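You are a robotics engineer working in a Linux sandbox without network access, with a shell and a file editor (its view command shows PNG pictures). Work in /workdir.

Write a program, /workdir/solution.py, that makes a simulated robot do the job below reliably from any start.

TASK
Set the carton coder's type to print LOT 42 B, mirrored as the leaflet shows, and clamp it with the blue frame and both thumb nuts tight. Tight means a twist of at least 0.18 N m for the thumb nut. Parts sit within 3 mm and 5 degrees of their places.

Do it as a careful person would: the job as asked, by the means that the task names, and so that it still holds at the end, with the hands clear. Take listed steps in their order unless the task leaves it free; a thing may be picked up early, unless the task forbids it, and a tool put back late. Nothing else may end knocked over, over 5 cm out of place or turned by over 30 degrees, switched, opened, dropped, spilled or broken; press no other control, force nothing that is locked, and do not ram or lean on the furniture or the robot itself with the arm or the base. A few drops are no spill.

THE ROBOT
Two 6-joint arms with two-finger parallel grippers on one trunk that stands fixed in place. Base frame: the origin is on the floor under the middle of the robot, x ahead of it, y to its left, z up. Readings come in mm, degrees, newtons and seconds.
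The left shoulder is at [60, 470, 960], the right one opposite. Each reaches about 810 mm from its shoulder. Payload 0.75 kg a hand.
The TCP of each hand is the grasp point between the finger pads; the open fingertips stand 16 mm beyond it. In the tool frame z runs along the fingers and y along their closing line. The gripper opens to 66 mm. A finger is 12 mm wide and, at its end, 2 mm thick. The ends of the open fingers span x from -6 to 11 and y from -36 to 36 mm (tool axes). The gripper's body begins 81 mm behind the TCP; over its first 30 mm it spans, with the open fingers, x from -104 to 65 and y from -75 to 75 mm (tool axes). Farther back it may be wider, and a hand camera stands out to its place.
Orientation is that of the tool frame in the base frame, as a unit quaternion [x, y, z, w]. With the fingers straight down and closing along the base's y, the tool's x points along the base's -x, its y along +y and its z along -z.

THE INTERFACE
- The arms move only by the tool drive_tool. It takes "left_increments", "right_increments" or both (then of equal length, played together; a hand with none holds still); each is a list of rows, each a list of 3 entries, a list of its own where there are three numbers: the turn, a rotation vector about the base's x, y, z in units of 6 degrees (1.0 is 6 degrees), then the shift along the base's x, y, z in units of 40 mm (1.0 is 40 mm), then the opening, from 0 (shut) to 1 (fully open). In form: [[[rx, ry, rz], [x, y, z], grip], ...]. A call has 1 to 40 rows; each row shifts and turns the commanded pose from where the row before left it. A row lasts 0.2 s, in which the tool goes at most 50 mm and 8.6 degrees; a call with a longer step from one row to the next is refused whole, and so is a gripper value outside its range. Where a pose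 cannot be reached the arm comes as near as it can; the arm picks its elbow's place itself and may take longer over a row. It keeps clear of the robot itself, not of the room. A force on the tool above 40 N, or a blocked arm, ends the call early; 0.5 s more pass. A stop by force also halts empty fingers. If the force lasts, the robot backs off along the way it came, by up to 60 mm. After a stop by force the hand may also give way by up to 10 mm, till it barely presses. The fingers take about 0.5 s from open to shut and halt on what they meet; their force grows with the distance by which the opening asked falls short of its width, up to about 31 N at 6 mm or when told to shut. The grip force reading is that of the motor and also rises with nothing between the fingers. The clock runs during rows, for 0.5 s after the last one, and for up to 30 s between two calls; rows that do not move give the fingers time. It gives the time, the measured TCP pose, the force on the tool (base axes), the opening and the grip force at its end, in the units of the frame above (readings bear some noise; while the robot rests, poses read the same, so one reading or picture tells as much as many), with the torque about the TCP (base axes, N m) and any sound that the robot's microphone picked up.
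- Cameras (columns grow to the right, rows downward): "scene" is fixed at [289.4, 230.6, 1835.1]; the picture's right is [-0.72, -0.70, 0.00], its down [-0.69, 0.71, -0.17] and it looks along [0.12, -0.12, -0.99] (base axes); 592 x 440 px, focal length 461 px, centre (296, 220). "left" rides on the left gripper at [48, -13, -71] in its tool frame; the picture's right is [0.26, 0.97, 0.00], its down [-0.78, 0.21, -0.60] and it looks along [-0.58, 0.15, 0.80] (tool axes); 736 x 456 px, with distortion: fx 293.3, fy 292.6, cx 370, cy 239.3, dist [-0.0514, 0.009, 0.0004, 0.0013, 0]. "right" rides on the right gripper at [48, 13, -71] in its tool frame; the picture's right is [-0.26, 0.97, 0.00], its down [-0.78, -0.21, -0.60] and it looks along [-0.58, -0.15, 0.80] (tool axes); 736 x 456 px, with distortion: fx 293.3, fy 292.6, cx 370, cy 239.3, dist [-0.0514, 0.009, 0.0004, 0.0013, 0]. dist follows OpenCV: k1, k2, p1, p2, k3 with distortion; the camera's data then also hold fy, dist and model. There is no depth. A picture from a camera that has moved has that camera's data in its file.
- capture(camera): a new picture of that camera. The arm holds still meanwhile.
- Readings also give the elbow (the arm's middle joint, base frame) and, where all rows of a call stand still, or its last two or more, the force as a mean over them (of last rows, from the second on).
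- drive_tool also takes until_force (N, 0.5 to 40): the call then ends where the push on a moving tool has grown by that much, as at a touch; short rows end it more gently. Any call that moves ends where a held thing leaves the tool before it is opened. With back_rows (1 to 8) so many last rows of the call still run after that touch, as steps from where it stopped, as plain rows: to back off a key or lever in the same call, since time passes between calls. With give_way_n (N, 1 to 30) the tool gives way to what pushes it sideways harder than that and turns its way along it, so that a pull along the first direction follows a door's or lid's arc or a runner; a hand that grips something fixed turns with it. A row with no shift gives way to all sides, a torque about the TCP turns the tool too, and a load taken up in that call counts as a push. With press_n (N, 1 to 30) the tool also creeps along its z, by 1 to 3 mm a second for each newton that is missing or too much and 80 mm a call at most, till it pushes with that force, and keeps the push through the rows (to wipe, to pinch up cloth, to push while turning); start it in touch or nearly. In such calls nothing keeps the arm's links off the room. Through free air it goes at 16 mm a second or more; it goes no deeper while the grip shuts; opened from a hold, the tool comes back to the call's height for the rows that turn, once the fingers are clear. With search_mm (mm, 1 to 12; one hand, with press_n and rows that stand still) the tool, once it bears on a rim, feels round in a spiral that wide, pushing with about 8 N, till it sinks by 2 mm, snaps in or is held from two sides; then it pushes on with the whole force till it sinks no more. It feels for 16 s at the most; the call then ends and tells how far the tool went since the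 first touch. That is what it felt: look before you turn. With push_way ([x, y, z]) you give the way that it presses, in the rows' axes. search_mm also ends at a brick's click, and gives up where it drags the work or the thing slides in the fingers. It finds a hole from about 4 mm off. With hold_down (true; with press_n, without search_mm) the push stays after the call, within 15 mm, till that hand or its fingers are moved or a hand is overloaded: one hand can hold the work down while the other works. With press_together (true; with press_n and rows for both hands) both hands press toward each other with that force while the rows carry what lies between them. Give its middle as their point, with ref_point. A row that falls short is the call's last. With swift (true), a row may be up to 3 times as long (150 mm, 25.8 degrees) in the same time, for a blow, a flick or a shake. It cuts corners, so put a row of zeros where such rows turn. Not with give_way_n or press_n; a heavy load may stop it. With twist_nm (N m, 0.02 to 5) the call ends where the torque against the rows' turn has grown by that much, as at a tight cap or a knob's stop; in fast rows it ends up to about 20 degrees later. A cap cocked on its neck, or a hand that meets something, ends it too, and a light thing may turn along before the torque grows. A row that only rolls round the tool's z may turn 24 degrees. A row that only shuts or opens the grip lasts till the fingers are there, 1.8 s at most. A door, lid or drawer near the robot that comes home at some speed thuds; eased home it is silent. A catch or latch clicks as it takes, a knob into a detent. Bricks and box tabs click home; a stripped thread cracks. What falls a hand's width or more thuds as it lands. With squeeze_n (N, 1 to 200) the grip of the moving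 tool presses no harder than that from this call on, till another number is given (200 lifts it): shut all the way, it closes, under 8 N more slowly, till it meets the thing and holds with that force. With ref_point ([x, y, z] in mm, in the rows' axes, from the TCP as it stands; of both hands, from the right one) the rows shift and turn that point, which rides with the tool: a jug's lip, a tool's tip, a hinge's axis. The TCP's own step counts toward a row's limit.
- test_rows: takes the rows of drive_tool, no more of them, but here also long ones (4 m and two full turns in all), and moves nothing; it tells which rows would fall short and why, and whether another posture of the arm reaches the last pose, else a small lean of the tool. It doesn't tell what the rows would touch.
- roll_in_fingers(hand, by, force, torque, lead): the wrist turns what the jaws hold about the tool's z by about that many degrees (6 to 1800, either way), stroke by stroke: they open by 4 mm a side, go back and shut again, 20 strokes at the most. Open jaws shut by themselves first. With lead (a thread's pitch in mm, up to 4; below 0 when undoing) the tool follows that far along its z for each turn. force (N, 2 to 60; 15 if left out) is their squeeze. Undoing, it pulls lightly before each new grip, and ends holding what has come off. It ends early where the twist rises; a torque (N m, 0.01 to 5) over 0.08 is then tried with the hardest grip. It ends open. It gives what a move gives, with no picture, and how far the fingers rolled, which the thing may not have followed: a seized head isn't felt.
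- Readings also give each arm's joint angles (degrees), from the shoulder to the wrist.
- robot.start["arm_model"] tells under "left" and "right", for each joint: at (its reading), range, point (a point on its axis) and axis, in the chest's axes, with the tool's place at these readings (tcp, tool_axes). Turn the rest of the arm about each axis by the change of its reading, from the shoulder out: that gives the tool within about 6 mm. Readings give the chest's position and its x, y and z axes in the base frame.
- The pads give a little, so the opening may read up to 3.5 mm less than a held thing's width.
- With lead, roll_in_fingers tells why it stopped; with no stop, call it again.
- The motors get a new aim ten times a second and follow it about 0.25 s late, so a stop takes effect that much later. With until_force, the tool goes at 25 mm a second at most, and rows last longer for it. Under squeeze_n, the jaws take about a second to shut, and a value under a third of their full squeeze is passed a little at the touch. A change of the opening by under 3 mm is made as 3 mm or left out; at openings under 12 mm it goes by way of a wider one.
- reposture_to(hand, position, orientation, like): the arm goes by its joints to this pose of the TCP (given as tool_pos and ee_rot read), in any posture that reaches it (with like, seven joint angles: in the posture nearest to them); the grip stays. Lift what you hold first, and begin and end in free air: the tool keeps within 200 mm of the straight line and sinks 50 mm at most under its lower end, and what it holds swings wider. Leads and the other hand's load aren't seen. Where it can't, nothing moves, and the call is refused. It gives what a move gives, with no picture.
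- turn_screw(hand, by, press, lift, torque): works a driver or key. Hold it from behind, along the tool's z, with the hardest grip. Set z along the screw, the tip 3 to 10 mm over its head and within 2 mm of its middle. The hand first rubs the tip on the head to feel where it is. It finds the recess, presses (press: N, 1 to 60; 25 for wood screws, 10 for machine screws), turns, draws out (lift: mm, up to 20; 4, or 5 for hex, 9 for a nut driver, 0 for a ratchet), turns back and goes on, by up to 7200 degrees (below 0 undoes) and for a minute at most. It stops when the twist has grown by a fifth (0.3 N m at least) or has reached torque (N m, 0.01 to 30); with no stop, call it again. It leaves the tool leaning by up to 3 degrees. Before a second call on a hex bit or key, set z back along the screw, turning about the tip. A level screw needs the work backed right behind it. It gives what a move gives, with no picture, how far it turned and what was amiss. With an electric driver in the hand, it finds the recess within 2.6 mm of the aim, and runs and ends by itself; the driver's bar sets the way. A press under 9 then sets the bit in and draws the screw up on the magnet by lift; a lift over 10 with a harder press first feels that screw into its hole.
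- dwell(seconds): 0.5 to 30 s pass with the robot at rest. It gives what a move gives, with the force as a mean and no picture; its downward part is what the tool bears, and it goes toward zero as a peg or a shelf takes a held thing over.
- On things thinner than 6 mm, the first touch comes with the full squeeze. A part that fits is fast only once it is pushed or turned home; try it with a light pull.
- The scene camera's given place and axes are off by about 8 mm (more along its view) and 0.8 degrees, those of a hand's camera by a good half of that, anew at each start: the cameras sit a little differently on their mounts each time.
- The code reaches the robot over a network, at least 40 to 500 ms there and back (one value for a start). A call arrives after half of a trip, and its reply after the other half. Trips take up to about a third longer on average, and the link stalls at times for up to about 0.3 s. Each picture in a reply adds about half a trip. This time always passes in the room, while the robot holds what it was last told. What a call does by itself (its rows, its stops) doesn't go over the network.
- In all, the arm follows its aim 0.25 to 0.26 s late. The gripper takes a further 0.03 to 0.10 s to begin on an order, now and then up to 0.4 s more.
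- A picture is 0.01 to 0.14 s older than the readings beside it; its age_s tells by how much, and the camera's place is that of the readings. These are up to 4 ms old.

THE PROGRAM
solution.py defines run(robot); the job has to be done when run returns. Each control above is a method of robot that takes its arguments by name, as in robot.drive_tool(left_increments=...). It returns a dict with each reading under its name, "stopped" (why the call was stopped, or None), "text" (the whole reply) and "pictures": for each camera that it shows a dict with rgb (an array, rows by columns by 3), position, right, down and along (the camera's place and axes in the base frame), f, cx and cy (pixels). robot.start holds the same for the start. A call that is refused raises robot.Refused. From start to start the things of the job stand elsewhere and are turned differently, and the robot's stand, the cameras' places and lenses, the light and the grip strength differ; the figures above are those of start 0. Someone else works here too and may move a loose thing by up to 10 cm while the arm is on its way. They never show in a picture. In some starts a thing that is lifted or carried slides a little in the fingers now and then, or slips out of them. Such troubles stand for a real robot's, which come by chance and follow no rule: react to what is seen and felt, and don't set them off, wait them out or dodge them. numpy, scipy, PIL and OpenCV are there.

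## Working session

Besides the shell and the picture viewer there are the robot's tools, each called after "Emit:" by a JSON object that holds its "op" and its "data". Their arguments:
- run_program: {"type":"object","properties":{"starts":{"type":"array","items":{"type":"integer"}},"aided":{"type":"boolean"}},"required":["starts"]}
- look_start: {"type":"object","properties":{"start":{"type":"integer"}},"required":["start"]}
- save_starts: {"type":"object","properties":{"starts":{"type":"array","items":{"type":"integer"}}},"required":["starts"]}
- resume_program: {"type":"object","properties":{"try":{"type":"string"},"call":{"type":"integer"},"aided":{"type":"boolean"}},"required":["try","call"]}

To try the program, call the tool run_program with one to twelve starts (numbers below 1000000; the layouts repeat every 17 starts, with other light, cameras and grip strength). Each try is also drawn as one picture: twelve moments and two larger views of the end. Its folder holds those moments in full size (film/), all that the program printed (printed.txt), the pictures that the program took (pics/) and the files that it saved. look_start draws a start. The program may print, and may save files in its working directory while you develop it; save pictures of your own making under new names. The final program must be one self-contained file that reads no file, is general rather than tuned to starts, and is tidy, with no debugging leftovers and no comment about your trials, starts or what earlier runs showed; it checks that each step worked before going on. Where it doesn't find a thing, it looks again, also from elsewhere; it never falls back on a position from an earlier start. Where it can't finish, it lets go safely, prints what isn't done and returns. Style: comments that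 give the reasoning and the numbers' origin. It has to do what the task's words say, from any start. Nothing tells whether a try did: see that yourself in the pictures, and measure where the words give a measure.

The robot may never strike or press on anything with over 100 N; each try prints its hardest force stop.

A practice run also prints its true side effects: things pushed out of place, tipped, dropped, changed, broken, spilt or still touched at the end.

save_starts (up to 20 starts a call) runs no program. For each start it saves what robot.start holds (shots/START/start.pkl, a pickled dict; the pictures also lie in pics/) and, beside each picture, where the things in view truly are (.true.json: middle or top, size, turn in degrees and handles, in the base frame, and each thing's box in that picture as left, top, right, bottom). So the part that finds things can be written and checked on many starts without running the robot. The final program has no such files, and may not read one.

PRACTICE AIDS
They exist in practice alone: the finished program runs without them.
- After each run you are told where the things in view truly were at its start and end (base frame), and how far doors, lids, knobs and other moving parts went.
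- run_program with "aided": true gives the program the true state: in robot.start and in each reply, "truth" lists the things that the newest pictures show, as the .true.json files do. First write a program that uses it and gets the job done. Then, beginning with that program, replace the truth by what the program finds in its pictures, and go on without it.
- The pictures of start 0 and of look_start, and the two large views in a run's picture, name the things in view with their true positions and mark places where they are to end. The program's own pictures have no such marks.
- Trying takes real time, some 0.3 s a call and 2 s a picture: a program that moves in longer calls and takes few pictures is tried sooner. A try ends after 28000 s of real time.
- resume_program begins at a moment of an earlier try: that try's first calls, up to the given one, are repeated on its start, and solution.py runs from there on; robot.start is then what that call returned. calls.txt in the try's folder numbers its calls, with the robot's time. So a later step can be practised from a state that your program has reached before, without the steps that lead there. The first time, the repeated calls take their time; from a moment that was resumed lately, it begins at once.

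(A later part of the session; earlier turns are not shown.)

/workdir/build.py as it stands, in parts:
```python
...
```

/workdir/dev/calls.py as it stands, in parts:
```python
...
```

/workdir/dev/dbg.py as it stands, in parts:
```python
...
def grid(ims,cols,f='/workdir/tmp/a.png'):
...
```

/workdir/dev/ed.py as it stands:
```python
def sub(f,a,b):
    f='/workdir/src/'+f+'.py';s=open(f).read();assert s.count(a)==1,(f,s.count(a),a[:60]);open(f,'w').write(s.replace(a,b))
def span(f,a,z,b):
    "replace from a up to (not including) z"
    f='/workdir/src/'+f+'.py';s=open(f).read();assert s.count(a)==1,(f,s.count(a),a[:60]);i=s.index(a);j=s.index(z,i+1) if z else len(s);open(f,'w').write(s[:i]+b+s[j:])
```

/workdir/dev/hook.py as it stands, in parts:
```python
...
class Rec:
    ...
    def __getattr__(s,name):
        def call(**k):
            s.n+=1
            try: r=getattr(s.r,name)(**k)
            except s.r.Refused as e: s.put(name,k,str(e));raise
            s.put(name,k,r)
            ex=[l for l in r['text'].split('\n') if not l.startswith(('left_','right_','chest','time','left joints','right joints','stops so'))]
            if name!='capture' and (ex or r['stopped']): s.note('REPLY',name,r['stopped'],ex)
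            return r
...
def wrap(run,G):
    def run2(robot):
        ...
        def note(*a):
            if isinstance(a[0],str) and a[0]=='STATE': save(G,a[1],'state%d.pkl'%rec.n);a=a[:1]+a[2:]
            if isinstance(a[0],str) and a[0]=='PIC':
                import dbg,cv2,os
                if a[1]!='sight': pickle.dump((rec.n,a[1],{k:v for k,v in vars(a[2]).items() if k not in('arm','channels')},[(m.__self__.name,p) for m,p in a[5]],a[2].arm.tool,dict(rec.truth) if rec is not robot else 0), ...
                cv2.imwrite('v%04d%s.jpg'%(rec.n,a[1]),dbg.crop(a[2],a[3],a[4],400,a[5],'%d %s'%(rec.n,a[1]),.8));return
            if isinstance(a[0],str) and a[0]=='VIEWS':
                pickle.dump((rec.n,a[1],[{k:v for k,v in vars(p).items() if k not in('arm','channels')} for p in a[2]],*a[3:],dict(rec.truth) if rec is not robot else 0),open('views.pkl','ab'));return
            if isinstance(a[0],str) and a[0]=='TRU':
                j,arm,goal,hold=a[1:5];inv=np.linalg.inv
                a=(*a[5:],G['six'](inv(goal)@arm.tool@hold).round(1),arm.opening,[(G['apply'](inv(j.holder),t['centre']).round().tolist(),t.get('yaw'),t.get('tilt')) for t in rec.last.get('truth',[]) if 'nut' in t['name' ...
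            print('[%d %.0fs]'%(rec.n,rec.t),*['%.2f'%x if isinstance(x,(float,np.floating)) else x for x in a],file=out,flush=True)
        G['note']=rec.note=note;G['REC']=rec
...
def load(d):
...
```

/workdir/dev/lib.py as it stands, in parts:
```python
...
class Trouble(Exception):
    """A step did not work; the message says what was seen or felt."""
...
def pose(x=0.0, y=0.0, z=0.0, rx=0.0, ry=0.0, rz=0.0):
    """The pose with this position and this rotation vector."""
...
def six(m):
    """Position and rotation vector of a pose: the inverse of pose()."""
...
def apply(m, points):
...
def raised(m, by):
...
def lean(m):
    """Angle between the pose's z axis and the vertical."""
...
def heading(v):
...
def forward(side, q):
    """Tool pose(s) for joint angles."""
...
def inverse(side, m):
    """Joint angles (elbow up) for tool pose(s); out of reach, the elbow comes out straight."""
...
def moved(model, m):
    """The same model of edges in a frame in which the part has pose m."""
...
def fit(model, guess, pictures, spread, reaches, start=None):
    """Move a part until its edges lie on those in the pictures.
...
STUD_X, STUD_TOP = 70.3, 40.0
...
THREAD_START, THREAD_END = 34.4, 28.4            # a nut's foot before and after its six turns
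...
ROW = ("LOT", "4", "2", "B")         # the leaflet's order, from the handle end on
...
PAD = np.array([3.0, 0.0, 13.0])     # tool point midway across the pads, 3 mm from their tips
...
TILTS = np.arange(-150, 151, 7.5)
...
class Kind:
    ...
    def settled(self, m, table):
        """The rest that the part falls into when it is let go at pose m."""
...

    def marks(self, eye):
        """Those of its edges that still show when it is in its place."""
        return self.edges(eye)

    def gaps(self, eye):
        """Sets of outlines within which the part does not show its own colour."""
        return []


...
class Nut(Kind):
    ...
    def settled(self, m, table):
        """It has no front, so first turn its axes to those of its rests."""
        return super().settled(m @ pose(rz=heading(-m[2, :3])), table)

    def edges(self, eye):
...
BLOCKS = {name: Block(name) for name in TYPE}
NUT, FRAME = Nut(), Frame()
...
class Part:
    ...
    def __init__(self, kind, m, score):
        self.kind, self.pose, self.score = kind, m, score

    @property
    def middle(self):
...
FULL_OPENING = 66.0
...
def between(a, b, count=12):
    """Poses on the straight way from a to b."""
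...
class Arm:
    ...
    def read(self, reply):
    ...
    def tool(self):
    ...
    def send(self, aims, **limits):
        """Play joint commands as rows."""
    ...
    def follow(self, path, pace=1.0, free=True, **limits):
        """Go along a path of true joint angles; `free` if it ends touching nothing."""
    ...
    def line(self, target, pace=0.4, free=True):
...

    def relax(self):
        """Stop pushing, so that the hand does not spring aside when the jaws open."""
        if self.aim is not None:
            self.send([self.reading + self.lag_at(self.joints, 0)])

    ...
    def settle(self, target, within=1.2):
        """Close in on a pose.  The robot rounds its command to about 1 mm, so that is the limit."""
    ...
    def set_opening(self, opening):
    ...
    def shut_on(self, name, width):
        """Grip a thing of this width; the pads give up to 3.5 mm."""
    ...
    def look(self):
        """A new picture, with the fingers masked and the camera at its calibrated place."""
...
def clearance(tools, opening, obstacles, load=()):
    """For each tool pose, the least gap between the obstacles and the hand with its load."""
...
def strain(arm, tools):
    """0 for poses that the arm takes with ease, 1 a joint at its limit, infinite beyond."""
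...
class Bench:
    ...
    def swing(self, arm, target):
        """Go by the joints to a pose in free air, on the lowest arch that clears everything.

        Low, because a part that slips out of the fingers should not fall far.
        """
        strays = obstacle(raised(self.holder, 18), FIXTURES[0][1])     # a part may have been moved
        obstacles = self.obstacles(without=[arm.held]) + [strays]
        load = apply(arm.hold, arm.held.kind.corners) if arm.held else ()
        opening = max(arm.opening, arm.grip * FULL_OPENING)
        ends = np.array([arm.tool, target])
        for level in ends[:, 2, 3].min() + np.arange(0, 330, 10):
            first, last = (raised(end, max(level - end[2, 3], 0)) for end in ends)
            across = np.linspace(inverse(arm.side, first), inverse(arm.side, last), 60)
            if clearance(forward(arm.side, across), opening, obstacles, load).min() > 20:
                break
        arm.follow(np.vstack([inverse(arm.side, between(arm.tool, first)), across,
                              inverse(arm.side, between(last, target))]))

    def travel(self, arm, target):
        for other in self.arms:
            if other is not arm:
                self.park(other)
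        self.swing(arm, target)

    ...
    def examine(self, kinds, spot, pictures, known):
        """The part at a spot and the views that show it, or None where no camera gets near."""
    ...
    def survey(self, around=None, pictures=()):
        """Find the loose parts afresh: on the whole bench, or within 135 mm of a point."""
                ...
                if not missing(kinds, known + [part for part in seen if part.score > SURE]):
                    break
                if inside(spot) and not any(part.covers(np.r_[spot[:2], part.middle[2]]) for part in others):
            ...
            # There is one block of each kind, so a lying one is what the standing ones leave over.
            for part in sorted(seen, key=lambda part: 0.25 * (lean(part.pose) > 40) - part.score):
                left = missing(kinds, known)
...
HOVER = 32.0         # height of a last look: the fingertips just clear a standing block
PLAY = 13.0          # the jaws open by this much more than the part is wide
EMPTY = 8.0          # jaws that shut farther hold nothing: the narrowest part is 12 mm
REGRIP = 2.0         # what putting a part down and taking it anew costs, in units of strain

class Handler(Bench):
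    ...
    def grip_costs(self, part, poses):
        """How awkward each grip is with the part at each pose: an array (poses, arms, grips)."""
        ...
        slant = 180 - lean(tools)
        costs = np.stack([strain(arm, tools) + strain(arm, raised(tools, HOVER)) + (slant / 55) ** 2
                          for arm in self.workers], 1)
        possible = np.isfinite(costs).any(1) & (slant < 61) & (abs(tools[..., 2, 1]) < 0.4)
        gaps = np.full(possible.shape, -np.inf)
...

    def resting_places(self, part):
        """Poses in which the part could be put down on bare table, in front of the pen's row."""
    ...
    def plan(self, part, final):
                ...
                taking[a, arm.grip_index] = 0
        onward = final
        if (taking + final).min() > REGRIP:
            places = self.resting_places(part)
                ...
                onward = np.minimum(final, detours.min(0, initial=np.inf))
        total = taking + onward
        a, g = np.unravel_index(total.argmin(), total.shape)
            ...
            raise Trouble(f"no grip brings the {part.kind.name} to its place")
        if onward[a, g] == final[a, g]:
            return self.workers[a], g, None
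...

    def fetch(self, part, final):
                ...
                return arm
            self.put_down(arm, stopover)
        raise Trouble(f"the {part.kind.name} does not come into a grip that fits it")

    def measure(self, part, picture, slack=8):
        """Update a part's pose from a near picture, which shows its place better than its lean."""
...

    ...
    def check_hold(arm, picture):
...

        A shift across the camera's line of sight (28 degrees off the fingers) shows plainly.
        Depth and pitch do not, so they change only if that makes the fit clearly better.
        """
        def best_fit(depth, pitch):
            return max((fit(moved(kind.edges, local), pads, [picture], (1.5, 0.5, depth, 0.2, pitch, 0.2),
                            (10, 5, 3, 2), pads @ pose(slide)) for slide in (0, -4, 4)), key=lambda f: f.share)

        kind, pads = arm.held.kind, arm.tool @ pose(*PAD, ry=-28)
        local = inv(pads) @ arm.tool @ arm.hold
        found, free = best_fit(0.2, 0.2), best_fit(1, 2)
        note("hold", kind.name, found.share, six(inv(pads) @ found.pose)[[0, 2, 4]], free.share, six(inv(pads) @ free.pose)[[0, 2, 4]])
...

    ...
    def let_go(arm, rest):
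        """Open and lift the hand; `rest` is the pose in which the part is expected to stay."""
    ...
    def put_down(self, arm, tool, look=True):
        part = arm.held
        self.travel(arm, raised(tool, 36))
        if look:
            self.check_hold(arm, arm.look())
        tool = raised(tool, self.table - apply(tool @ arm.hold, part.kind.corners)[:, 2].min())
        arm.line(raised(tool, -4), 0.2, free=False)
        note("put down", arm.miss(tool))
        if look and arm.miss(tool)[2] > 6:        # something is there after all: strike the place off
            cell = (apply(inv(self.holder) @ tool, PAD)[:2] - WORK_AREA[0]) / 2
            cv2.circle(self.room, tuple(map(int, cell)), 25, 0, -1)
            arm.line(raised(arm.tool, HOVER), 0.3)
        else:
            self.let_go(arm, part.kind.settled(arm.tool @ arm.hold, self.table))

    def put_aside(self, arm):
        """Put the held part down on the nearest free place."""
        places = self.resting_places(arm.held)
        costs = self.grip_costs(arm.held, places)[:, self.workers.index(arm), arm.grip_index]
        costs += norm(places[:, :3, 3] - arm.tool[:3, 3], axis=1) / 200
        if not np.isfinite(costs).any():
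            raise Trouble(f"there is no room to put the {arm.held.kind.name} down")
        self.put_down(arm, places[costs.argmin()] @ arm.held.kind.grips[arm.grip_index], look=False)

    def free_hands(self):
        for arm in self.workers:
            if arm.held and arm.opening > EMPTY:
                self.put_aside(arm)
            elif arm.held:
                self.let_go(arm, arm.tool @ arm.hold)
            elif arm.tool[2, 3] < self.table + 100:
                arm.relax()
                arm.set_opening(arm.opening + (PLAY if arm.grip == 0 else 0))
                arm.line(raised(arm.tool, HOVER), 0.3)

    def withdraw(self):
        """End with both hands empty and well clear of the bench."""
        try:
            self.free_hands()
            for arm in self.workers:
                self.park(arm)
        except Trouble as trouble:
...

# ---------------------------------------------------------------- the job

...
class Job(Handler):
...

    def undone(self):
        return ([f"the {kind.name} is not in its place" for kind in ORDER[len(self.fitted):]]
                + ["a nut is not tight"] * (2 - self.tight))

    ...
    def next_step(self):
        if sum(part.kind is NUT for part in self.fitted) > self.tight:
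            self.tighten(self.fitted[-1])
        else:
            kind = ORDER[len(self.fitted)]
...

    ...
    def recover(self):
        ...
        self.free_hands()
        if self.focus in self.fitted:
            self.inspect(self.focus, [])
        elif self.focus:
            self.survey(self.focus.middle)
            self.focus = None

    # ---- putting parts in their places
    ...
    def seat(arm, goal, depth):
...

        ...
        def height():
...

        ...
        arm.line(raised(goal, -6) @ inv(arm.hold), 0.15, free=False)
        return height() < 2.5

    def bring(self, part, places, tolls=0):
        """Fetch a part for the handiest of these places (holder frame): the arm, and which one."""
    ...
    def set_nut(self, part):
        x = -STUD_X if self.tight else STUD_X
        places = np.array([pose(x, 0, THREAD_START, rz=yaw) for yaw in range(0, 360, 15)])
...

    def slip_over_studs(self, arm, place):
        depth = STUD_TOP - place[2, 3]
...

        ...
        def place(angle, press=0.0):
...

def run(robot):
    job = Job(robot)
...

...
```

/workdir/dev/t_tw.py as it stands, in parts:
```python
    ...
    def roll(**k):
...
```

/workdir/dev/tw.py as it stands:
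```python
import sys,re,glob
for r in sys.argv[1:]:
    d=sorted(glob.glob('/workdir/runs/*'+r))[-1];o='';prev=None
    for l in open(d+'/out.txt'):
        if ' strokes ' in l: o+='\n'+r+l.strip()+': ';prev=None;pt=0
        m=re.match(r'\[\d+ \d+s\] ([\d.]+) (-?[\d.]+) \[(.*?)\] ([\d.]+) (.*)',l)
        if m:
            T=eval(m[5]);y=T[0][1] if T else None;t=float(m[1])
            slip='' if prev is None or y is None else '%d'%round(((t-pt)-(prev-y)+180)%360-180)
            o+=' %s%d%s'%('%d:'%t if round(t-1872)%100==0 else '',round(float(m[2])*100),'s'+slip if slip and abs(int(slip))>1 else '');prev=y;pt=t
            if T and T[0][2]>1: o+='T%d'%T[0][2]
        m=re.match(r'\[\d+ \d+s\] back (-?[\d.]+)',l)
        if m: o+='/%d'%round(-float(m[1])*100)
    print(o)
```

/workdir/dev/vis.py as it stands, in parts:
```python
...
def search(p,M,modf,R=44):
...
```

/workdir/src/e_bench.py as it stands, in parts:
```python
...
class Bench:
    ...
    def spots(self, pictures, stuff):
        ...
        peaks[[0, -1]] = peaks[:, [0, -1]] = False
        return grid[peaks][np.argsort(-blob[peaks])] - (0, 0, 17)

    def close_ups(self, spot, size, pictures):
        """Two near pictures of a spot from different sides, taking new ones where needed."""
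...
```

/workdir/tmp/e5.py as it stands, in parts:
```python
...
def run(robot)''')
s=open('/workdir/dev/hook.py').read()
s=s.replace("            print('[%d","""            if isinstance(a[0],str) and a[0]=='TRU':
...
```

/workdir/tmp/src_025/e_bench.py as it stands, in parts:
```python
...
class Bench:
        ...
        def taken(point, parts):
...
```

```bash
cd /workdir && grep -E "X|here|CRASH" runs/030*/out.txt | cut -d' ' -f3- | cut -c1-600
```

```text
here [527.4  -92.29 781.61] [528.22 -92.04 780.77]
X step 2 tw None hand 15 nut 15 -> 30 T -0.02 [0.23, 0.14, 0.14, 0.11, 0.14] 24.10 24.40  2.3s
X step 8 tw None hand 14 nut 14 -> 15 T -0.10 [0.29, 0.15, 0.13, 0.12, 0.11] 24.80 24.80  1.1s
X step 4 tw None hand 22 nut 19 -> -5 T -0.04 [0.44, 0.19, 0.21, 0.18, 0.12] 24.10 24.40  1.9s
X step 4 tw None hand 22 nut 2 -> -7 T -0.04 [0.43, 0.27, 0.25, 0.22, 0.2] 24.80 24.40  1.9s
X step 1 tw None hand 14 nut 3 -> -10 T -0.08 [0.37, 0.29, 0.26, 0.25, 0.23] 24.60 25.00  4.0s
X step 2 tw None hand 14 nut 8 -> -18 T 0.07 [0.49, 0.27, 0.19, 0.22, 0.19] 24.40 24.80  2.4s
X step 4 tw None hand 14 nut 4 -> -22 T -0.05 [0.56, 0.37, 0.27, 0.27, 0.21] 24.40 24.60  1.5s
X step 8 tw None hand 14 nut 1 -> -24 T -0.10 [0.6, 0.42, 0.31, 0.29, 0.28] 24.60 24.60  1.1s
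X step 1 tw 0.10 hand 1 nut -1 -> -23 T -0.08 [-0.33] 24.80 24.60 stopped in row 3 ( 1.2s
X step 1 tw 0.20 hand 2 nut 1 -> -24 T -0.09 [-0.21] 24.80 24.60 stopped in row 4 ( 1.8s
X step 1 tw 0.30 hand 9 nut 1 -> -24 T -0.21 [-0.05] 24.80 24.40 stopped in row 11  4.3s
X step 1 tw 0.40 hand 11 nut 1 -> -25 T -0.13 [-0.09] 24.80 24.40 stopped in row 14  5.9s
X step 2 tw 0.10 hand 1 nut 0 -> -25 T -0.08 [-0.43] 24.80 24.80 stopped in row 3 ( 1.2s
X step 2 tw 0.20 hand 8 nut 1 -> -25 T -0.05 [-0.3] 24.80 24.40 stopped in row 6 ( 2.8s
X step 2 tw 0.30 hand 11 nut 0 -> -25 T -0.08 [-0.15] 24.80 24.40 stopped in row 7 ( 2.6s
X step 2 tw 0.40 hand 22 nut 2 -> -27 T 0.14 [0.52] 24.80 25.00  5.5s
X step 4 tw 0.10 hand 2 nut -1 -> -26 T -0.16 [-0.44] 24.80 24.80 stopped in row 3 ( 1.2s
X step 4 tw 0.20 hand 3 nut 0 -> -26 T -0.07 [-0.48] 24.80 24.80 stopped in row 3 ( 1.2s
X step 4 tw 0.30 hand 13 nut 0 -> -26 T -0.05 [-0.37] 24.80 24.40 stopped in row 5 ( 2.4s
X step 4 tw 0.40 hand 13 nut 0 -> -26 T -0.14 [-0.34] 24.80 24.40 stopped in row 5 ( 2.5s
X step 8 tw 0.10 hand 3 nut -3 -> -23 T -0.09 [-0.5] 24.80 24.40 stopped in row 3 ( 1.2s
X step 8 tw 0.20 hand 8 nut -1 -> -22 T -0.10 [-0.37] 24.80 24.40 stopped in row 3 ( 1.3s
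X step 8 tw 0.30 hand 10 nut 1 -> -23 T -0.11 [-0.32] 24.60 24.40 stopped in row 3 ( 1.3s
X step 8 tw 0.40 hand 13 nut 1 -> -24 T -0.03 [-0.27] 24.60 24.60 stopped in row 3 ( 1.5s
X roll {'by': 30, 'force': 60, 'torque': 0.1, 'lead': 1} nut -1 -> -23 ['time: 1169.6', 'fingers rolled: 0.0', 'strokes: 2', 'stopped: the twist at the wrist rose to the torque asked for']
X roll {'by': 30, 'force': 60, 'torque': 0.2, 'lead': 1} nut -1 -> -22 ['time: 1193.6', 'fingers rolled: 0.0', 'strokes: 2', 'stopped: the twist at the wrist rose to the torque asked for']
X roll {'by': 30, 'force': 60, 'torque': 0.3, 'lead': 1} nut 1 -> -23 ['time: 1213.8', 'fingers rolled: 12.0', 'strokes: 2', 'stopped: the twist at the wrist rose to the torque asked for']
X roll {'by': 30, 'force': 60, 'torque': 0.4, 'lead': 1} nut 1 -> -24 ['time: 1234.5', 'fingers rolled: 11.0', 'strokes: 2', 'stopped: the twist at the wrist rose to the torque asked for']
```

```bash
cd /workdir && python3 dev/calls.py 028_start14 453 464; python3 dev/calls.py 028_start14 480 492
```

```text
453 drive r t 1035.2 24 [-182.8 -472.   174.1] [248.5, -469.7, 1048.6] [ -0.2 -32.3 121.7   0.3  91.   -2. ] [2.3, 0.4, 1.4] 66.0
454 drive l t 1041.5 28 [ 107.2 -509.8 -211.3] [358.3, -37.6, 827.9] [  61.1   52.6   50.7   -4.8   70.3 -115.5] [-7.4, 13.1, -0.2] 66.0
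456 drive l t 1050.2 40 [  1.8  12.4 -23.9] [355.7, -27.5, 808.1] [59.  70.4 19.2  0.9 97.3 -6.5] [-6.3, 11.8, 2.2] 39.0
457 drive l t 1051.4 3 [-0.1  0.1 -0.2] [353.8, -24.8, 793.5] [59.  70.7 21.5  0.9 95.6 -5.7] [6.6, -11.8, -2.1] 39.0
458 repos l t 1052.2 0  [352.9, -22.9, 788.4] [59.  70.4 23.2  0.9 94.7 -5.7] [9.0, -14.5, -2.9] 39.0
459 drive l t 1053.8 5 [ 0.2 -6.7 21.7] [354.5, -30.0, 815.2] [59.  70.3 18.   1.5 98.1 -3.5] [-2.9, 6.1, -0.1] 39.0
460 repos l t 1054.7 0  [353.5, -28.3, 810.3] [59.  69.4 20.9  1.5 96.5 -3.5] [6.6, -9.6, -4.3] 39.0
461 drive l t 1056.3 5 [ -1.2   1.7 -17.5] [353.0, -26.6, 800.0] [59.  70.6 20.4  1.3 96.4 -3.4] [5.0, -8.4, -1.2] 39.0
462 drive l t 1057.8 5 [ 1.  -2.7 13.3] [356.2, -31.5, 826.8] [59.  70.5 15.5  1.3 99.7 -3.3] [-4.5, 9.8, 4.0] 39.0
463 repos l t 1058.7 0  [355.6, -31.0, 830.0] [ 59.   70.7  14.4   1.3 100.7  -3.3] [-0.8, 2.2, -0.5] 39.0
464 drive l t 1060.5 6 [ -2.5   2.6 -29.2] [353.0, -26.7, 801.4] [59.  70.5 20.3  1.4 96.6 -3.3] [-0.5, 1.6, 0.1] 39.0
480 drive l t 1086.5 12 [ -0.  -22.6   0.6] [359.7, -33.9, 831.7] [ 57.5  52.   51.2   5.4  70.9 152.9] [-7.2, 12.2, 1.2] 66.0
482 drive l t 1094.2 35 [  3.6  -2.2 -23.7] [366.3, -37.9, 814.3] [56.2 70.5 18.1  8.2 94.4 59.4] [0.5, 0.2, 3.0] 39.0
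483 repos l t 1095.1 0  [366.0, -37.2, 811.0] [56.2 70.5 18.7  8.2 93.9 59.4] [3.2, -3.8, -1.7] 39.0
484 drive l t 1096.7 5 [ -5.6  -0.2 -13.7] [364.0, -35.8, 807.0] [56.2 70.5 19.5  8.4 93.9 59.4] [-3.1, 5.9, 0.7] 39.0
485 drive l t 1098.3 5 [0.5 0.1 0.6] [363.8, -36.3, 806.9] [56.2 70.5 19.4  8.4 93.8 59.4] [-1.9, 1.9, 1.2] 39.0
486 drive l t 1099.9 5 [-0.1  0.1 -0. ] [364.0, -36.9, 807.5] [56.2 70.6 19.2  8.4 93.8 59.4] [2.7, -3.1, 0.1] 39.0
487 drive l t 1101.7 6 [  0.7  -1.  -18.8] [362.4, -35.3, 784.5] [56.2 70.8 23.2  8.4 90.1 59.1] [-0.3, -0.7, 0.1] 39.0
488 drive l t 1103.3 5 [ 0.7 -0.6  4.4] [365.7, -38.8, 798.0] [56.3 70.7 20.7  8.2 91.5 59. ] [1.3, -0.3, 2.4] 39.0
489 repos l t 1104.1 0  [365.0, -37.7, 797.6] [56.3 70.6 21.   8.2 91.6 58.9] [-3.3, 6.2, -0.6] 39.0
490 drive l t 1105.7 5 [ -2.2   1.4 -15.3] [363.8, -35.9, 788.5] [56.3 70.7 22.6  8.2 90.4 58.9] [-0.3, -0.7, -0.6] 39.0
491 drive l t 1107.3 5 [-0.8 -0.5  0.8] [363.1, -34.7, 784.0] [56.3 70.8 23.3  8.2 90.  58.9] [6.7, -9.7, -2.1] 39.0
492 drive l t 1108.9 5 [-0.5 -1.4  4.2] [364.4, -38.7, 800.3] [56.3 70.6 20.6  8.5 91.9 58.9] [-8.7, 13.5, 3.1] 39.0
```

```bash
cd /workdir && python3 - <<'E'
import re,glob,numpy as np,collections
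D=collections.defaultdict(list)
for f in glob.glob('runs/02[68]_*/out.txt'):
    for l in open(f):
        m=re.search(r'(inspect|measure) (\S+) ([\d.]+) (\d+) \[(.*)\]',l)
        if m and '028' in f or m and m[1]=='inspect':
            o=np.array(m[5].split(),float);D[m[1],m[2]].append((float(m[3]),int(m[4]),np.linalg.norm(o[:3]),abs(o[2]),np.linalg.norm(o[3:5]),abs(o[5])))
np.set_printoptions(precision=2,suppress=True)
for k,v in sorted(D.items()):
    v=np.array(v);print(k,len(v),'share',np.sort(v[:,0])[:4],'count',v[:,1].min(),'pos',np.sort(v[:,2])[-2:],'z',np.sort(v[:,3])[-2:],'lean',np.sort(v[:,4])[-2:],'yaw',v[:,5].max())
E
```

```text
('inspect', '2') 15 share [0.89 0.91 0.92 0.93] count 82.0 pos [2.3  2.87] z [0.66 1.97] lean [1.08 1.3 ] yaw 0.83
('inspect', '4') 15 share [0.82 0.83 0.88 0.92] count 72.0 pos [1.29 1.59] z [1.07 1.27] lean [0.85 0.95] yaw 0.58
('inspect', 'B') 15 share [0.42 0.64 0.85 0.95] count 46.0 pos [1.64 2.37] z [0.92 2.29] lean [0.9  1.02] yaw 0.96
('inspect', 'LOT') 15 share [0.74 0.8  0.88 0.89] count 152.0 pos [2.07 2.32] z [0.56 0.73] lean [1.79 1.88] yaw 0.69
('inspect', 'frame') 12 share [0.87 0.95 0.96 0.96] count 291.0 pos [2.2  2.48] z [1.28 1.51] lean [1.77 2.82] yaw 0.26
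('inspect', 'nut') 39 share [0.58 0.6  0.6  0.63] count 83.0 pos [2.14 3.  ] z [1.6  1.69] lean [2.53 2.96] yaw 4.79
('measure', '2') 13 share [0.   0.82 0.86 0.88] count 0.0 pos [ 4.44 11.17] z [1.12 1.3 ] lean [1.36 1.88] yaw 1.59
('measure', '4') 10 share [0.89 0.89 0.89 0.91] count 112.0 pos [2.11 2.8 ] z [1.72 1.99] lean [2.03 3.46] yaw 1.8
('measure', 'B') 11 share [0.76 0.81 0.81 0.83] count 90.0 pos [1.64 1.95] z [1.39 1.64] lean [1.71 2.4 ] yaw 3.15
('measure', 'LOT') 11 share [0.87 0.87 0.93 0.94] count 174.0 pos [2.49 2.87] z [1.8  2.04] lean [1.96 2.14] yaw 0.65
('measure', 'frame') 8 share [0.97 1.   1.   1.  ] count 115.0 pos [2.36 3.21] z [1.89 2.56] lean [1.29 2.2 ] yaw 0.5
('measure', 'nut') 58 share [0.6  0.79 0.81 0.83] count 43.0 pos [2.64 2.83] z [1.63 2.3 ] lean [1.48 1.97] yaw 2.18
```

```bash
cd /workdir && cp -r src tmp/src_028 && python3 - <<'E'
import sys;sys.path.insert(0,'dev')
from ed import *
sub('c_parts','''        """It has no front, so first turn its axes to those of its rests."""
        return super().settled(m @ pose(rz=heading(-m[2, :3])), table)
''','''        """It has no front, so its rests hold however it is turned about its own axis."""
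        spin = pose(rz=heading(-m[2, :3]))
        return super().settled(m @ spin, table) @ inv(spin)
''')
sub('c_parts','''    def marks(self, eye):
        """Those of its edges that still show when it is in its place."""
''','''    def legible(self, poses):
        """Whether a picture of it at these poses tells which part it is, and which way round."""
        return np.full(np.shape(poses)[:-2], True)

    def marks(self, eye):
        """Those of its edges that still show when it is in its place."""
''')
sub('c_parts','''    def gaps(self, eye):
        return [self.strokes] if''','''    def legible(self, poses):
        return lean(poses) < 40

    def gaps(self, eye):
        return [self.strokes] if''')
sub('d_arm','''    def relax(self):''','''    def wring(self, path, **limits):
        """Turn something that guides the hand, without making up for the joints' lag.

        The stop on twist is dependable only in rows that all turn about the same axis.
        """
        self.send(self.aim + path[1:] - path[0], **limits)

    def relax(self):''')
span('e_bench','''        for level in ends[:, 2, 3].min()''','''    def travel(''','''        arches = []
        for level in ends[:, 2, 3].min() + np.arange(0, 330, 10):
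            first, last = tops = np.array([raised(end, max(level - end[2, 3], 0)) for end in ends])
            if arches and (inverse(arm.side, tops)[:, 2] < np.minimum(inverse(arm.side, ends)[:, 2], 30)).any():
                break                # any higher would stretch the elbow
            across = np.linspace(*inverse(arm.side, tops), 60)
            gap = clearance(forward(arm.side, across), opening, obstacles, load).min()
            arches.append((gap - level / 100, np.vstack([inverse(arm.side, between(arm.tool, first)), across,
                                                         inverse(arm.side, between(last, target))])))
            if gap > 20:
                break
        arm.follow(max(arches, key=lambda arch: arch[0])[1])

''')
sub('e_bench',"key=lambda part: 0.25 * (lean(part.pose) > 40) - part.score):","key=lambda part: -part.score - 0.25 * part.kind.legible(part.pose)):")
sub('f_hand','''        costs = np.stack([strain(arm, tools) + strain(arm, raised(tools, HOVER)) + (slant / 55) ** 2
                          for arm in self.workers], 1)
''','''        sight = 180 - lean(tools @ pose(ry=-SIGHT))      # a flat view measures a part badly
        costs = np.stack([strain(arm, tools) + strain(arm, raised(tools, HOVER))
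                          + (slant / 55) ** 2 + ((sight - 45).clip(0) / 35) ** 2 for arm in self.workers], 1)
''')
sub('f_hand','''REGRIP = 2.0 ''','''SIGHT = 28.0         # the camera sees the pads at this angle to the fingers
REGRIP = 2.0 ''')
span('f_hand','''        onward = final
''','''        total = taking + onward''','''        # A lying block may be the wrong way round, so it has to be stood up and read first.
        direct = np.where(part.kind.legible(part.pose), final, np.inf)
        indirect = np.full(final.shape, np.inf)
        if (taking + direct).min() > REGRIP:
            places = self.resting_places(part)
            there = self.grip_costs(part, places)
            finishing = np.where(part.kind.legible(places)[:, None, None], final, np.inf)
            # A part that is let go leaning by up to 22 degrees falls onto its rest by itself.
            order = np.arange(len(part.kind.grips))
            nearby = (order + np.arange(-3, 4)[:, None]).clip(0, order[-1])
            leaning = there[..., nearby] + 0.15 * np.arange(-3, 4)[:, None] ** 2
            for _ in range(3):
                rest = (there + np.minimum(finishing, indirect)).min((1, 2), initial=np.inf)
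                detours = leaning.min(2) + REGRIP + rest[:, None, None]
                indirect = detours.min(0, initial=np.inf)
        onward = np.minimum(direct, indirect)
''')
sub('f_hand',"if onward[a, g] == final[a, g]:","if onward[a, g] == direct[a, g]:")
sub('f_hand','''            self.put_down(arm, stopover)
        raise''','''            unread = not part.kind.legible(part.pose)
            self.put_down(arm, stopover)
            if unread and not arm.held:
                self.read_type(part, arm.look())
        raise''')
sub('f_hand','''    def measure(self, part''','''    def read_type(self, block, picture):
        """See how a block has come to rest, and that it is the one it was taken for."""
        others = self.fitted + [part for part in self.parts if part is not block]
        seen, _ = self.examine(list(BLOCKS.values()), np.r_[block.middle[:2], self.table], [picture], others)
        if seen and seen.kind is not block.kind and not seen.kind.legible(seen.pose):
            seen, _ = self.examine([block.kind], np.r_[seen.middle[:2], self.table], [picture], others)
        if not seen or seen.kind is not block.kind or seen.score < 0.5:
            self.survey()
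            raise Trouble(f"the {block.kind.name} is not where it was put")
        block.pose = seen.pose

    def measure(self, part''')
span('f_hand','''        A shift across the camera's''','''        local = inv(pads)''','''        A shift across the camera's line of sight shows plainly.  Depth and pitch do not,
        so they change only if that makes the fit clearly better.
        """
        def best_fit(depth, pitch, starts):
            return max((fit(moved(kind.edges, local), pads, [picture], (1.5, 0.5, depth, 0.2, pitch, 0.2),
                            (10, 5, 3, 2), pads @ pose(slide, ry=start))
                        for start in starts for slide in (0, -4, 4)), key=lambda f: f.share)

        kind, pads = arm.held.kind, arm.tool @ pose(*PAD, ry=-SIGHT)
''')
sub('f_hand',"best_fit(0.2, 0.2), best_fit(1, 2)","best_fit(0.2, 0.2, [0]), best_fit(1, 2, (0, -4, 4) if kind is FRAME else [0])")
sub('f_hand','''        places = self.resting_places(arm.held)
        costs''','''        places = raised(self.resting_places(arm.held), 2)        # the fingertips may touch first
        costs''')
E
python3 build.py; cat tmp/h3.py
```

```text
import sys;sys.path.insert(0,'/workdir/dev')
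from dbg import *
import lib,types
N=[];lib.note=lambda *a:N.append(a)
K=dict(BLOCKS,nut=NUT,frame=FRAME);S={}
for run,n,tag,p,M,tool,T in records(sys.argv[1],'near'):
    k=K[M[0][0]];name,t=truth_at(T,apply(M[0][1],k.middle),k.stuff);p=pic(p)
    if tag=='measure':
        hold=None;S.setdefault(('m',k.stuff,name==k.name),[]).append(fit(k.edges,M[0][1],[p],[.5]*6,(2,)).share)
    if tag!='hold' or name!=k.name: continue
    if hold is None: hold=inv(tool)@M[1][1]
    a=types.SimpleNamespace(held=Part(k,None,1),tool=tool,hold=hold,opening=20)
    try: Handler.check_hold(a,p)
    except Trouble: print('T')
    hold=a.hold;_,_,sh,d,sh2,d2=N[-2];S.setdefault(('h',k.stuff),[]).append(sh)
    if sh2>sh+.1 or norm(d)>2 or sh<.7: print(run,n,k.name,round(sh,2),d.round(1),round(sh2,2),d2.round(1))
for k,v in S.items(): print(k,len(v),np.percentile(v,[0,5,25,50,100]))
```

```bash
cd /workdir && python3 - <<'E'
import sys;sys.path.insert(0,'dev')
import hook,numpy as np
from scipy.spatial.transform import Rotation as R
for n,(name,k,r) in enumerate(hook.load('runs/028_start5')):
    if n in(169,176): print(n,'jaw line slope deg',np.degrees(np.arcsin(R.from_quat(r['right_ee_rot']).as_matrix()[2,1])).round(1))
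from ed import *
sub('f_hand','''        def best_fit(depth, pitch, starts):
            return max((fit(moved(kind.edges, local), pads, [picture], (1.5, 0.5, depth, 0.2, pitch, 0.2),
                            (10, 5, 3, 2), pads @ pose(slide, ry=start))
                        for start in starts for slide in (0, -4, 4)), key=lambda f: f.share)
''','''        def best_fit(depth, pitch):
            return max((fit(moved(kind.edges, local), pads, [picture], (1.5, 0.5, depth, 0.2, pitch, 0.2),
                            (10, 5, 3, 2), pads @ pose(slide)) for slide in (0, -4, 4)), key=lambda f: f.share)
''')
sub('f_hand',"best_fit(0.2, 0.2, [0]), best_fit(1, 2, (0, -4, 4) if kind is FRAME else [0])","best_fit(0.2, 0.2), best_fit(1, 2)")
span('g_job','''# ---------------------------------------------------------------- the job''','''    def undone''','''# ---------------------------------------------------------------- turning a nut

TIGHT = 0.21                 # the task's 0.18 N m, and 0.03 for the noise of the reading
SEATED = 0.15                # a free nut takes under 0.1 N m
FREE_TURNS = 5.6             # a nut comes down on the frame after six turns or a little more


class Spanner:
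    """One hand at one nut, which it turns stroke by stroke round the stud's axis."""

    def __init__(self, arm, nut, grip, yaw, longest):
        self.arm, self.nut, self.grip, self.yaw, self.longest = arm, nut, grip, yaw, longest
        self.angle = 0               # where in its stroke the hand is

    def place(self, angle):
        return pose(*self.nut.pose[:3, 3], rz=self.yaw - angle)

    def arc(self, end, step, press=0):
        """The joint path from the hand's present angle to another."""
        angles = np.linspace(self.angle, end, 1 + max(1, round(abs(end - self.angle) / step)))
        self.angle = end
        return inverse(self.arm.side, raised([self.place(angle) for angle in angles], -press) @ self.grip)

    def stroke(self, start, length, **limit):
        """Take hold, turn clockwise and let go.  Returns whether the limit on twist was met."""
        arm, resisted = self.arm, False
        arm.follow(np.vstack([arm.joints, self.arc(start, 5)]))
        arm.shut_on(NUT.name, NUT.width)
        try:
            if length > 25:          # 4 mm too deep is 1 N, which starts the thread
                arm.follow(np.vstack([arm.joints, self.arc(start + length, 5, 4)]), free=False, **limit)
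            else:
                arm.wring(self.arc(start + length, 3), **limit)
        except Resisted:
            self.angle = start + length / 2
            self.angle -= six(inv(self.place(self.angle)) @ arm.tool @ inv(self.grip))[5]
            resisted = True
        before = self.nut.turns
        self.nut.turns += (self.angle - start) / 360
        self.nut.pose = raised(self.nut.pose, min(before, 6) - min(self.nut.turns, 6))       # 1 mm a turn
        note("TRU", arm, self.place(self.angle), inv(self.grip), 360 * self.nut.turns, limit.get("twist_nm", 0), int(resisted), round(self.angle - start))
        arm.set_opening(NUT.width + PLAY)
        return resisted

    def run_down(self):
        """Turn until the nut resists twice in a row.

        Fingers that slip far roll off the nut, so the strokes are short where it may resist.
        """
        resisted = 0
        while resisted < 2 and self.nut.turns < 7.5:
            length = 24 if resisted else np.clip(360 * (FREE_TURNS - self.nut.turns), 24, self.longest)
            resisted = resisted + 1 if self.stroke(0, length, twist_nm=SEATED) else 0

    def wring(self):
        """Twist as hard as the fingers hold, from three places in the 30 degrees between knurls."""
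        for start in (0, 6, 12):
            self.stroke(start, 18)

    def tighten(self):
        """Returns whether the nut has stood the twist that makes it tight."""
        self.run_down()
        self.wring()
        for start in (0, 6, 0, 6):
            stood = self.stroke(start, 24, twist_nm=TIGHT)
            self.wring()             # after a stop the wrist swings back, which may loosen the nut
            if stood:
                return True
        return False


# ---------------------------------------------------------------- the job

ROLLS = (0, -4, 4)           # blocks and frame have the play to go in leaning: 15 mm more reach
ORDER = [BLOCKS[name] for name in ROW] + [FRAME, NUT, NUT]


class Job(Handler):
    """The leaflet's steps: the four blocks, the frame, then each nut put on and tightened."""

    def __init__(self, robot):
        super().__init__(robot)
        self.tight = []              # the nuts that are known to be tight
        self.focus = None            # the part being worked on

''')
sub('g_job','''(2 - self.tight))''','''(2 - len(self.tight)))''')
sub('g_job','''        if sum(part.kind is NUT for part in self.fitted) > self.tight:
            self.tighten(self.fitted[-1])
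''','''        slack = [part for part in self.fitted if part.kind is NUT and part not in self.tight]
        if slack:
            self.focus = slack[-1]
            self.tighten(self.focus)
''')
sub('g_job','''        if self.focus in self.fitted:
            self.inspect(self.focus, [])
        elif self.focus:
            self.survey(self.focus.middle)
            self.focus = None
''','''        if self.focus in self.fitted and not self.sits(self.focus, []):
            self.fitted.remove(self.focus)
            self.parts.append(self.focus)
        if self.focus in self.parts:
            self.survey(self.focus.middle)
''')
sub('g_job','''        return height() < 2.5
''','''        return height() < depth / 2      # from there it drops home, should the fingers hold it up
''')
span('g_job','''        x = -STUD_X if self.tight''','''    def slip_over_studs''','''        taken = [apply(inv(self.holder), nut.middle)[0] for nut in self.fitted if nut.kind is NUT]
        x = -np.sign(taken[0]) * STUD_X if taken else STUD_X
        self.tight = []              # the frame settles under the second nut, so the first is gone over again
        if norm(apply(inv(self.holder), part.middle)[:2] - (x, 0)) < 5:      # it is on the stud already
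            self.count_in(part, self.holder @ pose(x, 0, part.pose[2, 3] - self.table), [])
        else:
            places = np.array([pose(x, 0, THREAD_START, rz=yaw) for yaw in range(0, 360, 15)])
            arm, choice = self.bring(part, places)
            self.slip_over_studs(arm, places[choice])

''')
span('g_job','''        part = arm.held
        self.parts.remove(part)''','''def run(robot)''','''        part = arm.held
        self.let_go(arm, self.holder @ place)
        self.count_in(part, part.pose, [arm.look()])

    def count_in(self, part, place, pictures):
        part.pose = place
        self.parts.remove(part)
        self.fitted.append(part)
        self.inspect(part, pictures)

    def inspect(self, part, pictures):
        if not self.sits(part, pictures):
            raise Trouble(f"the {part.kind.name} does not sit in its place")

    def sits(self, part, pictures):
        """Whether views from two sides show a part at its pose, and a block the right way round.

        The limits are the task's 3 mm and 5 degrees, and 1.5 mm for the error of the views.
        """
        views = self.close_ups(part.pose[:3, 3], part.kind.size - 6, pictures)
        found, reversed_ = (fit(part.kind.marks, part.pose @ pose(rz=yaw), views, (3, 3, 3, 2, 2, 4), (8, 4, 2))
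                            for yaw in (0, 180))
        off = inv(part.pose) @ found.pose
        for view in views: note("PIC", "check%d" % views.index(view), view, part.middle, 40 + 50 * (part.kind is FRAME), [(part.kind.marks, found.pose)])
        note("inspect", part.kind.name, found.share, found.count, six(off), reversed_.share)
        return found.share > max(0.5, reversed_.share - 0.12) and norm(off[:3, 3]) < 4.5 and lean(off) < 5

    # ---- tightening

    def spanner_for(self, nut):
        """The arm, grip, first heading and length of stroke that turn a nut with most ease."""
        yaws, spans = np.arange(0, -360, -15), (2, 3, 4, 6, 8, 12)
        low = np.r_[nut.pose[:2, 3], self.table + THREAD_END]
        costs = self.grip_costs(nut, np.array([pose(*low, rz=yaw) for yaw in yaws]))[..., :len(TILTS)]
        strokes = np.array([np.max([np.roll(costs, -k, 0) for k in range(span + 1)], 0) + 3 / span
                            for span in spans]) + (TILTS / 40) ** 2
        if np.isinf(strokes.min()):
            raise Trouble("no hand can turn the nut")
        span, first, a, g = np.unravel_index(strokes.argmin(), strokes.shape)
        note("strokes", self.workers[a].side, TILTS[g], 15 * spans[span], strokes.min())
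        return Spanner(self.workers[a], nut, NUT.grips[g], yaws[first], 15 * spans[span])

    def tighten(self, nut):
        spanner = self.spanner_for(nut)
        arm, level = spanner.arm, nut.pose[2, 3]
        arm.grip = 1.0
        self.travel(arm, raised(spanner.place(0), HOVER + 10) @ spanner.grip)
        self.measure(nut, arm.look(), 3)
        nut.pose = pose(*nut.pose[:2, 3], level)
        arm.grip = (NUT.width + PLAY) / FULL_OPENING
        arm.settle(spanner.place(0) @ spanner.grip, 1.6)
        proven = spanner.tighten()
        arm.line(raised(arm.tool, HOVER), 0.3)
        nut.pose[2, 3] = self.table + THREAD_END
        self.inspect(nut, [arm.look()])
        if not proven:
            print("A nut is down and as tight as the fingers can turn it, but its twist is not proven.")
        self.tight.append(nut)


''')
sub('c_parts','''        self.kind, self.pose, self.score = kind, m, score
''','''        self.kind, self.pose, self.score = kind, m, score
        self.turns = 0.0             # of a nut: how far it has been turned on its stud
''')
sub('e_bench','''        return grid[peaks][np.argsort(-blob[peaks])] - (0, 0, 17)
''','''        spots = list(grid[peaks][np.argsort(-blob[peaks])] - (0, 0, 17))
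        if stuff == "dark" and self.fitted:          # a nut may have been dropped onto its stud
            spots += [apply(self.holder, (x, 0, THREAD_START)) for x in (STUD_X, -STUD_X)]
        return spots
''')
s=open('dev/hook.py').read()
a=s.index("                j,arm,goal,hold=a[1:5]");b=s.index("            print('[%d")
s=s[:a]+'''                arm,goal,hold=a[1:4];inv=np.linalg.inv
                Y=[t for t in rec.last.get('truth',[]) if 'nut' in t['name'] and np.linalg.norm(t['centre']-goal[:3,3])<50]
                a=('TW',*a[4:],rec.last[arm.side+'_wrist_torque'][2],rec.last[arm.side+'_finger_force'],Y[0]['yaw'] if Y else 'nan',G['six'](inv(goal)@arm.tool@hold)[:3].round(1),arm.opening)
'''+s[b:]
s=s.replace("if name!='capture' and (ex or r['stopped']):","if name!='capture' and (ex or r['stopped']) and 'torque grew' not in r['text']:")
open('dev/hook.py','w').write(s)
open('dev/tw.py','w').write('''import sys,re,glob
# per stroke: nut turn (hand turn if stopped); s=seat limit, T=tight limit, * stopped
for r in sys.argv[1:]:
  for d in sorted(glob.glob('/workdir/runs/'+r)):
    o='';prev=float('nan')
    for l in open(d+'/out.txt'):
        w=l.split()
        if ' strokes ' in l: o+='\\n'+d[-7:]+' '+' '.join(w[3:6])+':';first=1;prev=float('nan')
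        if len(w)>2 and w[2]=='TW':
            t,lim,res,ang,T,F,y=map(float,w[3:10])
            if first: o+=' F%.0f'%F
            first=0;dy=(prev-y+90)%360-90;prev=y
            if lim!=.15 or res or ang-dy>4: o+=' %s%.0f%s'%({.15:'s%d:'%t,0:''}.get(lim,'T'),dy,'*%d'%ang if res else '/%.0f'%(100*T))
    print(o.strip().replace('nan',''))
''')
E
rm dev/tw2.py; python3 build.py dev; python3 -c "import sys;sys.path.insert(0,'dev');import lib"; sed -n '/def survey/,$p' src/e_bench.py | head -30
```

```text
169 jaw line slope deg 0.8
176 jaw line slope deg -6.4
    def survey(self, around=None, pictures=()):
        """Find the loose parts afresh: on the whole bench, or within 135 mm of a point."""
        def inside(points):
            return np.full(np.shape(points)[:-1], True) if around is None else (
                norm((points - around)[..., :2], axis=-1) < 135)

        def missing(kinds, parts):
            return [kind for kind in kinds if sum(p.kind is kind for p in parts) < 1 + (kind is NUT)]

        pictures = list(pictures)
        points = self.work_area(35, 15).reshape(-1, 3)
        self.overview(points[inside(points) & (distance(points + (0, 0, 40), self.obstacles()) > 0)], pictures)
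        known = self.fitted + [part for part in self.parts if not inside(part.middle)]
        for kinds in [FRAME], list(BLOCKS.values()), [NUT]:
            seen = {}
            for spot in self.spots(pictures, kinds[0].stuff):
                others = known + list(seen)
                if not missing(kinds, known + [part for part in seen if part.score > SURE]):
                    break
                if inside(spot) and not any(part.covers(np.r_[spot[:2], part.middle[2]]) for part in others):
                    part, views = self.examine(missing(kinds, self.fitted), spot, pictures, others)
                    # Much else is black, but a doubtful block still counts as an obstacle.
                    if part and part.score > (0.6 if part.kind is NUT else 0.35):
                        seen[part] = views
            # There is one block of each kind, so a lying one is what the standing ones leave over.
            for part in sorted(seen, key=lambda part: -part.score - 0.25 * part.kind.legible(part.pose)):
                left = missing(kinds, known)
                if left:
                    known.append(part if part.kind in left else
                                 recognise(left, np.r_[part.middle[:2], self.table], seen[part], known))
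```

```bash
cd /workdir && python3 - <<'E'
import sys;sys.path.insert(0,'dev')
from ed import *
sub('g_job','''        self.tight = []              # the frame settles under the second nut, so the first is gone over again
        if norm(apply(inv(self.holder), part.middle)[:2] - (x, 0)) < 5:      # it is on the stud already
''','''        if norm(apply(inv(self.holder), part.middle)[:2] - (x, 0)) < 5 and lean(part.pose) < 20:
''')
sub('g_job','''        self.fitted.append(part)
        self.inspect''','''        self.fitted.append(part)
        self.tight = []      # the frame settles under the second nut, so the first is gone over again
        self.inspect''')
E
python3 build.py dev
```

```text
(no output)
```

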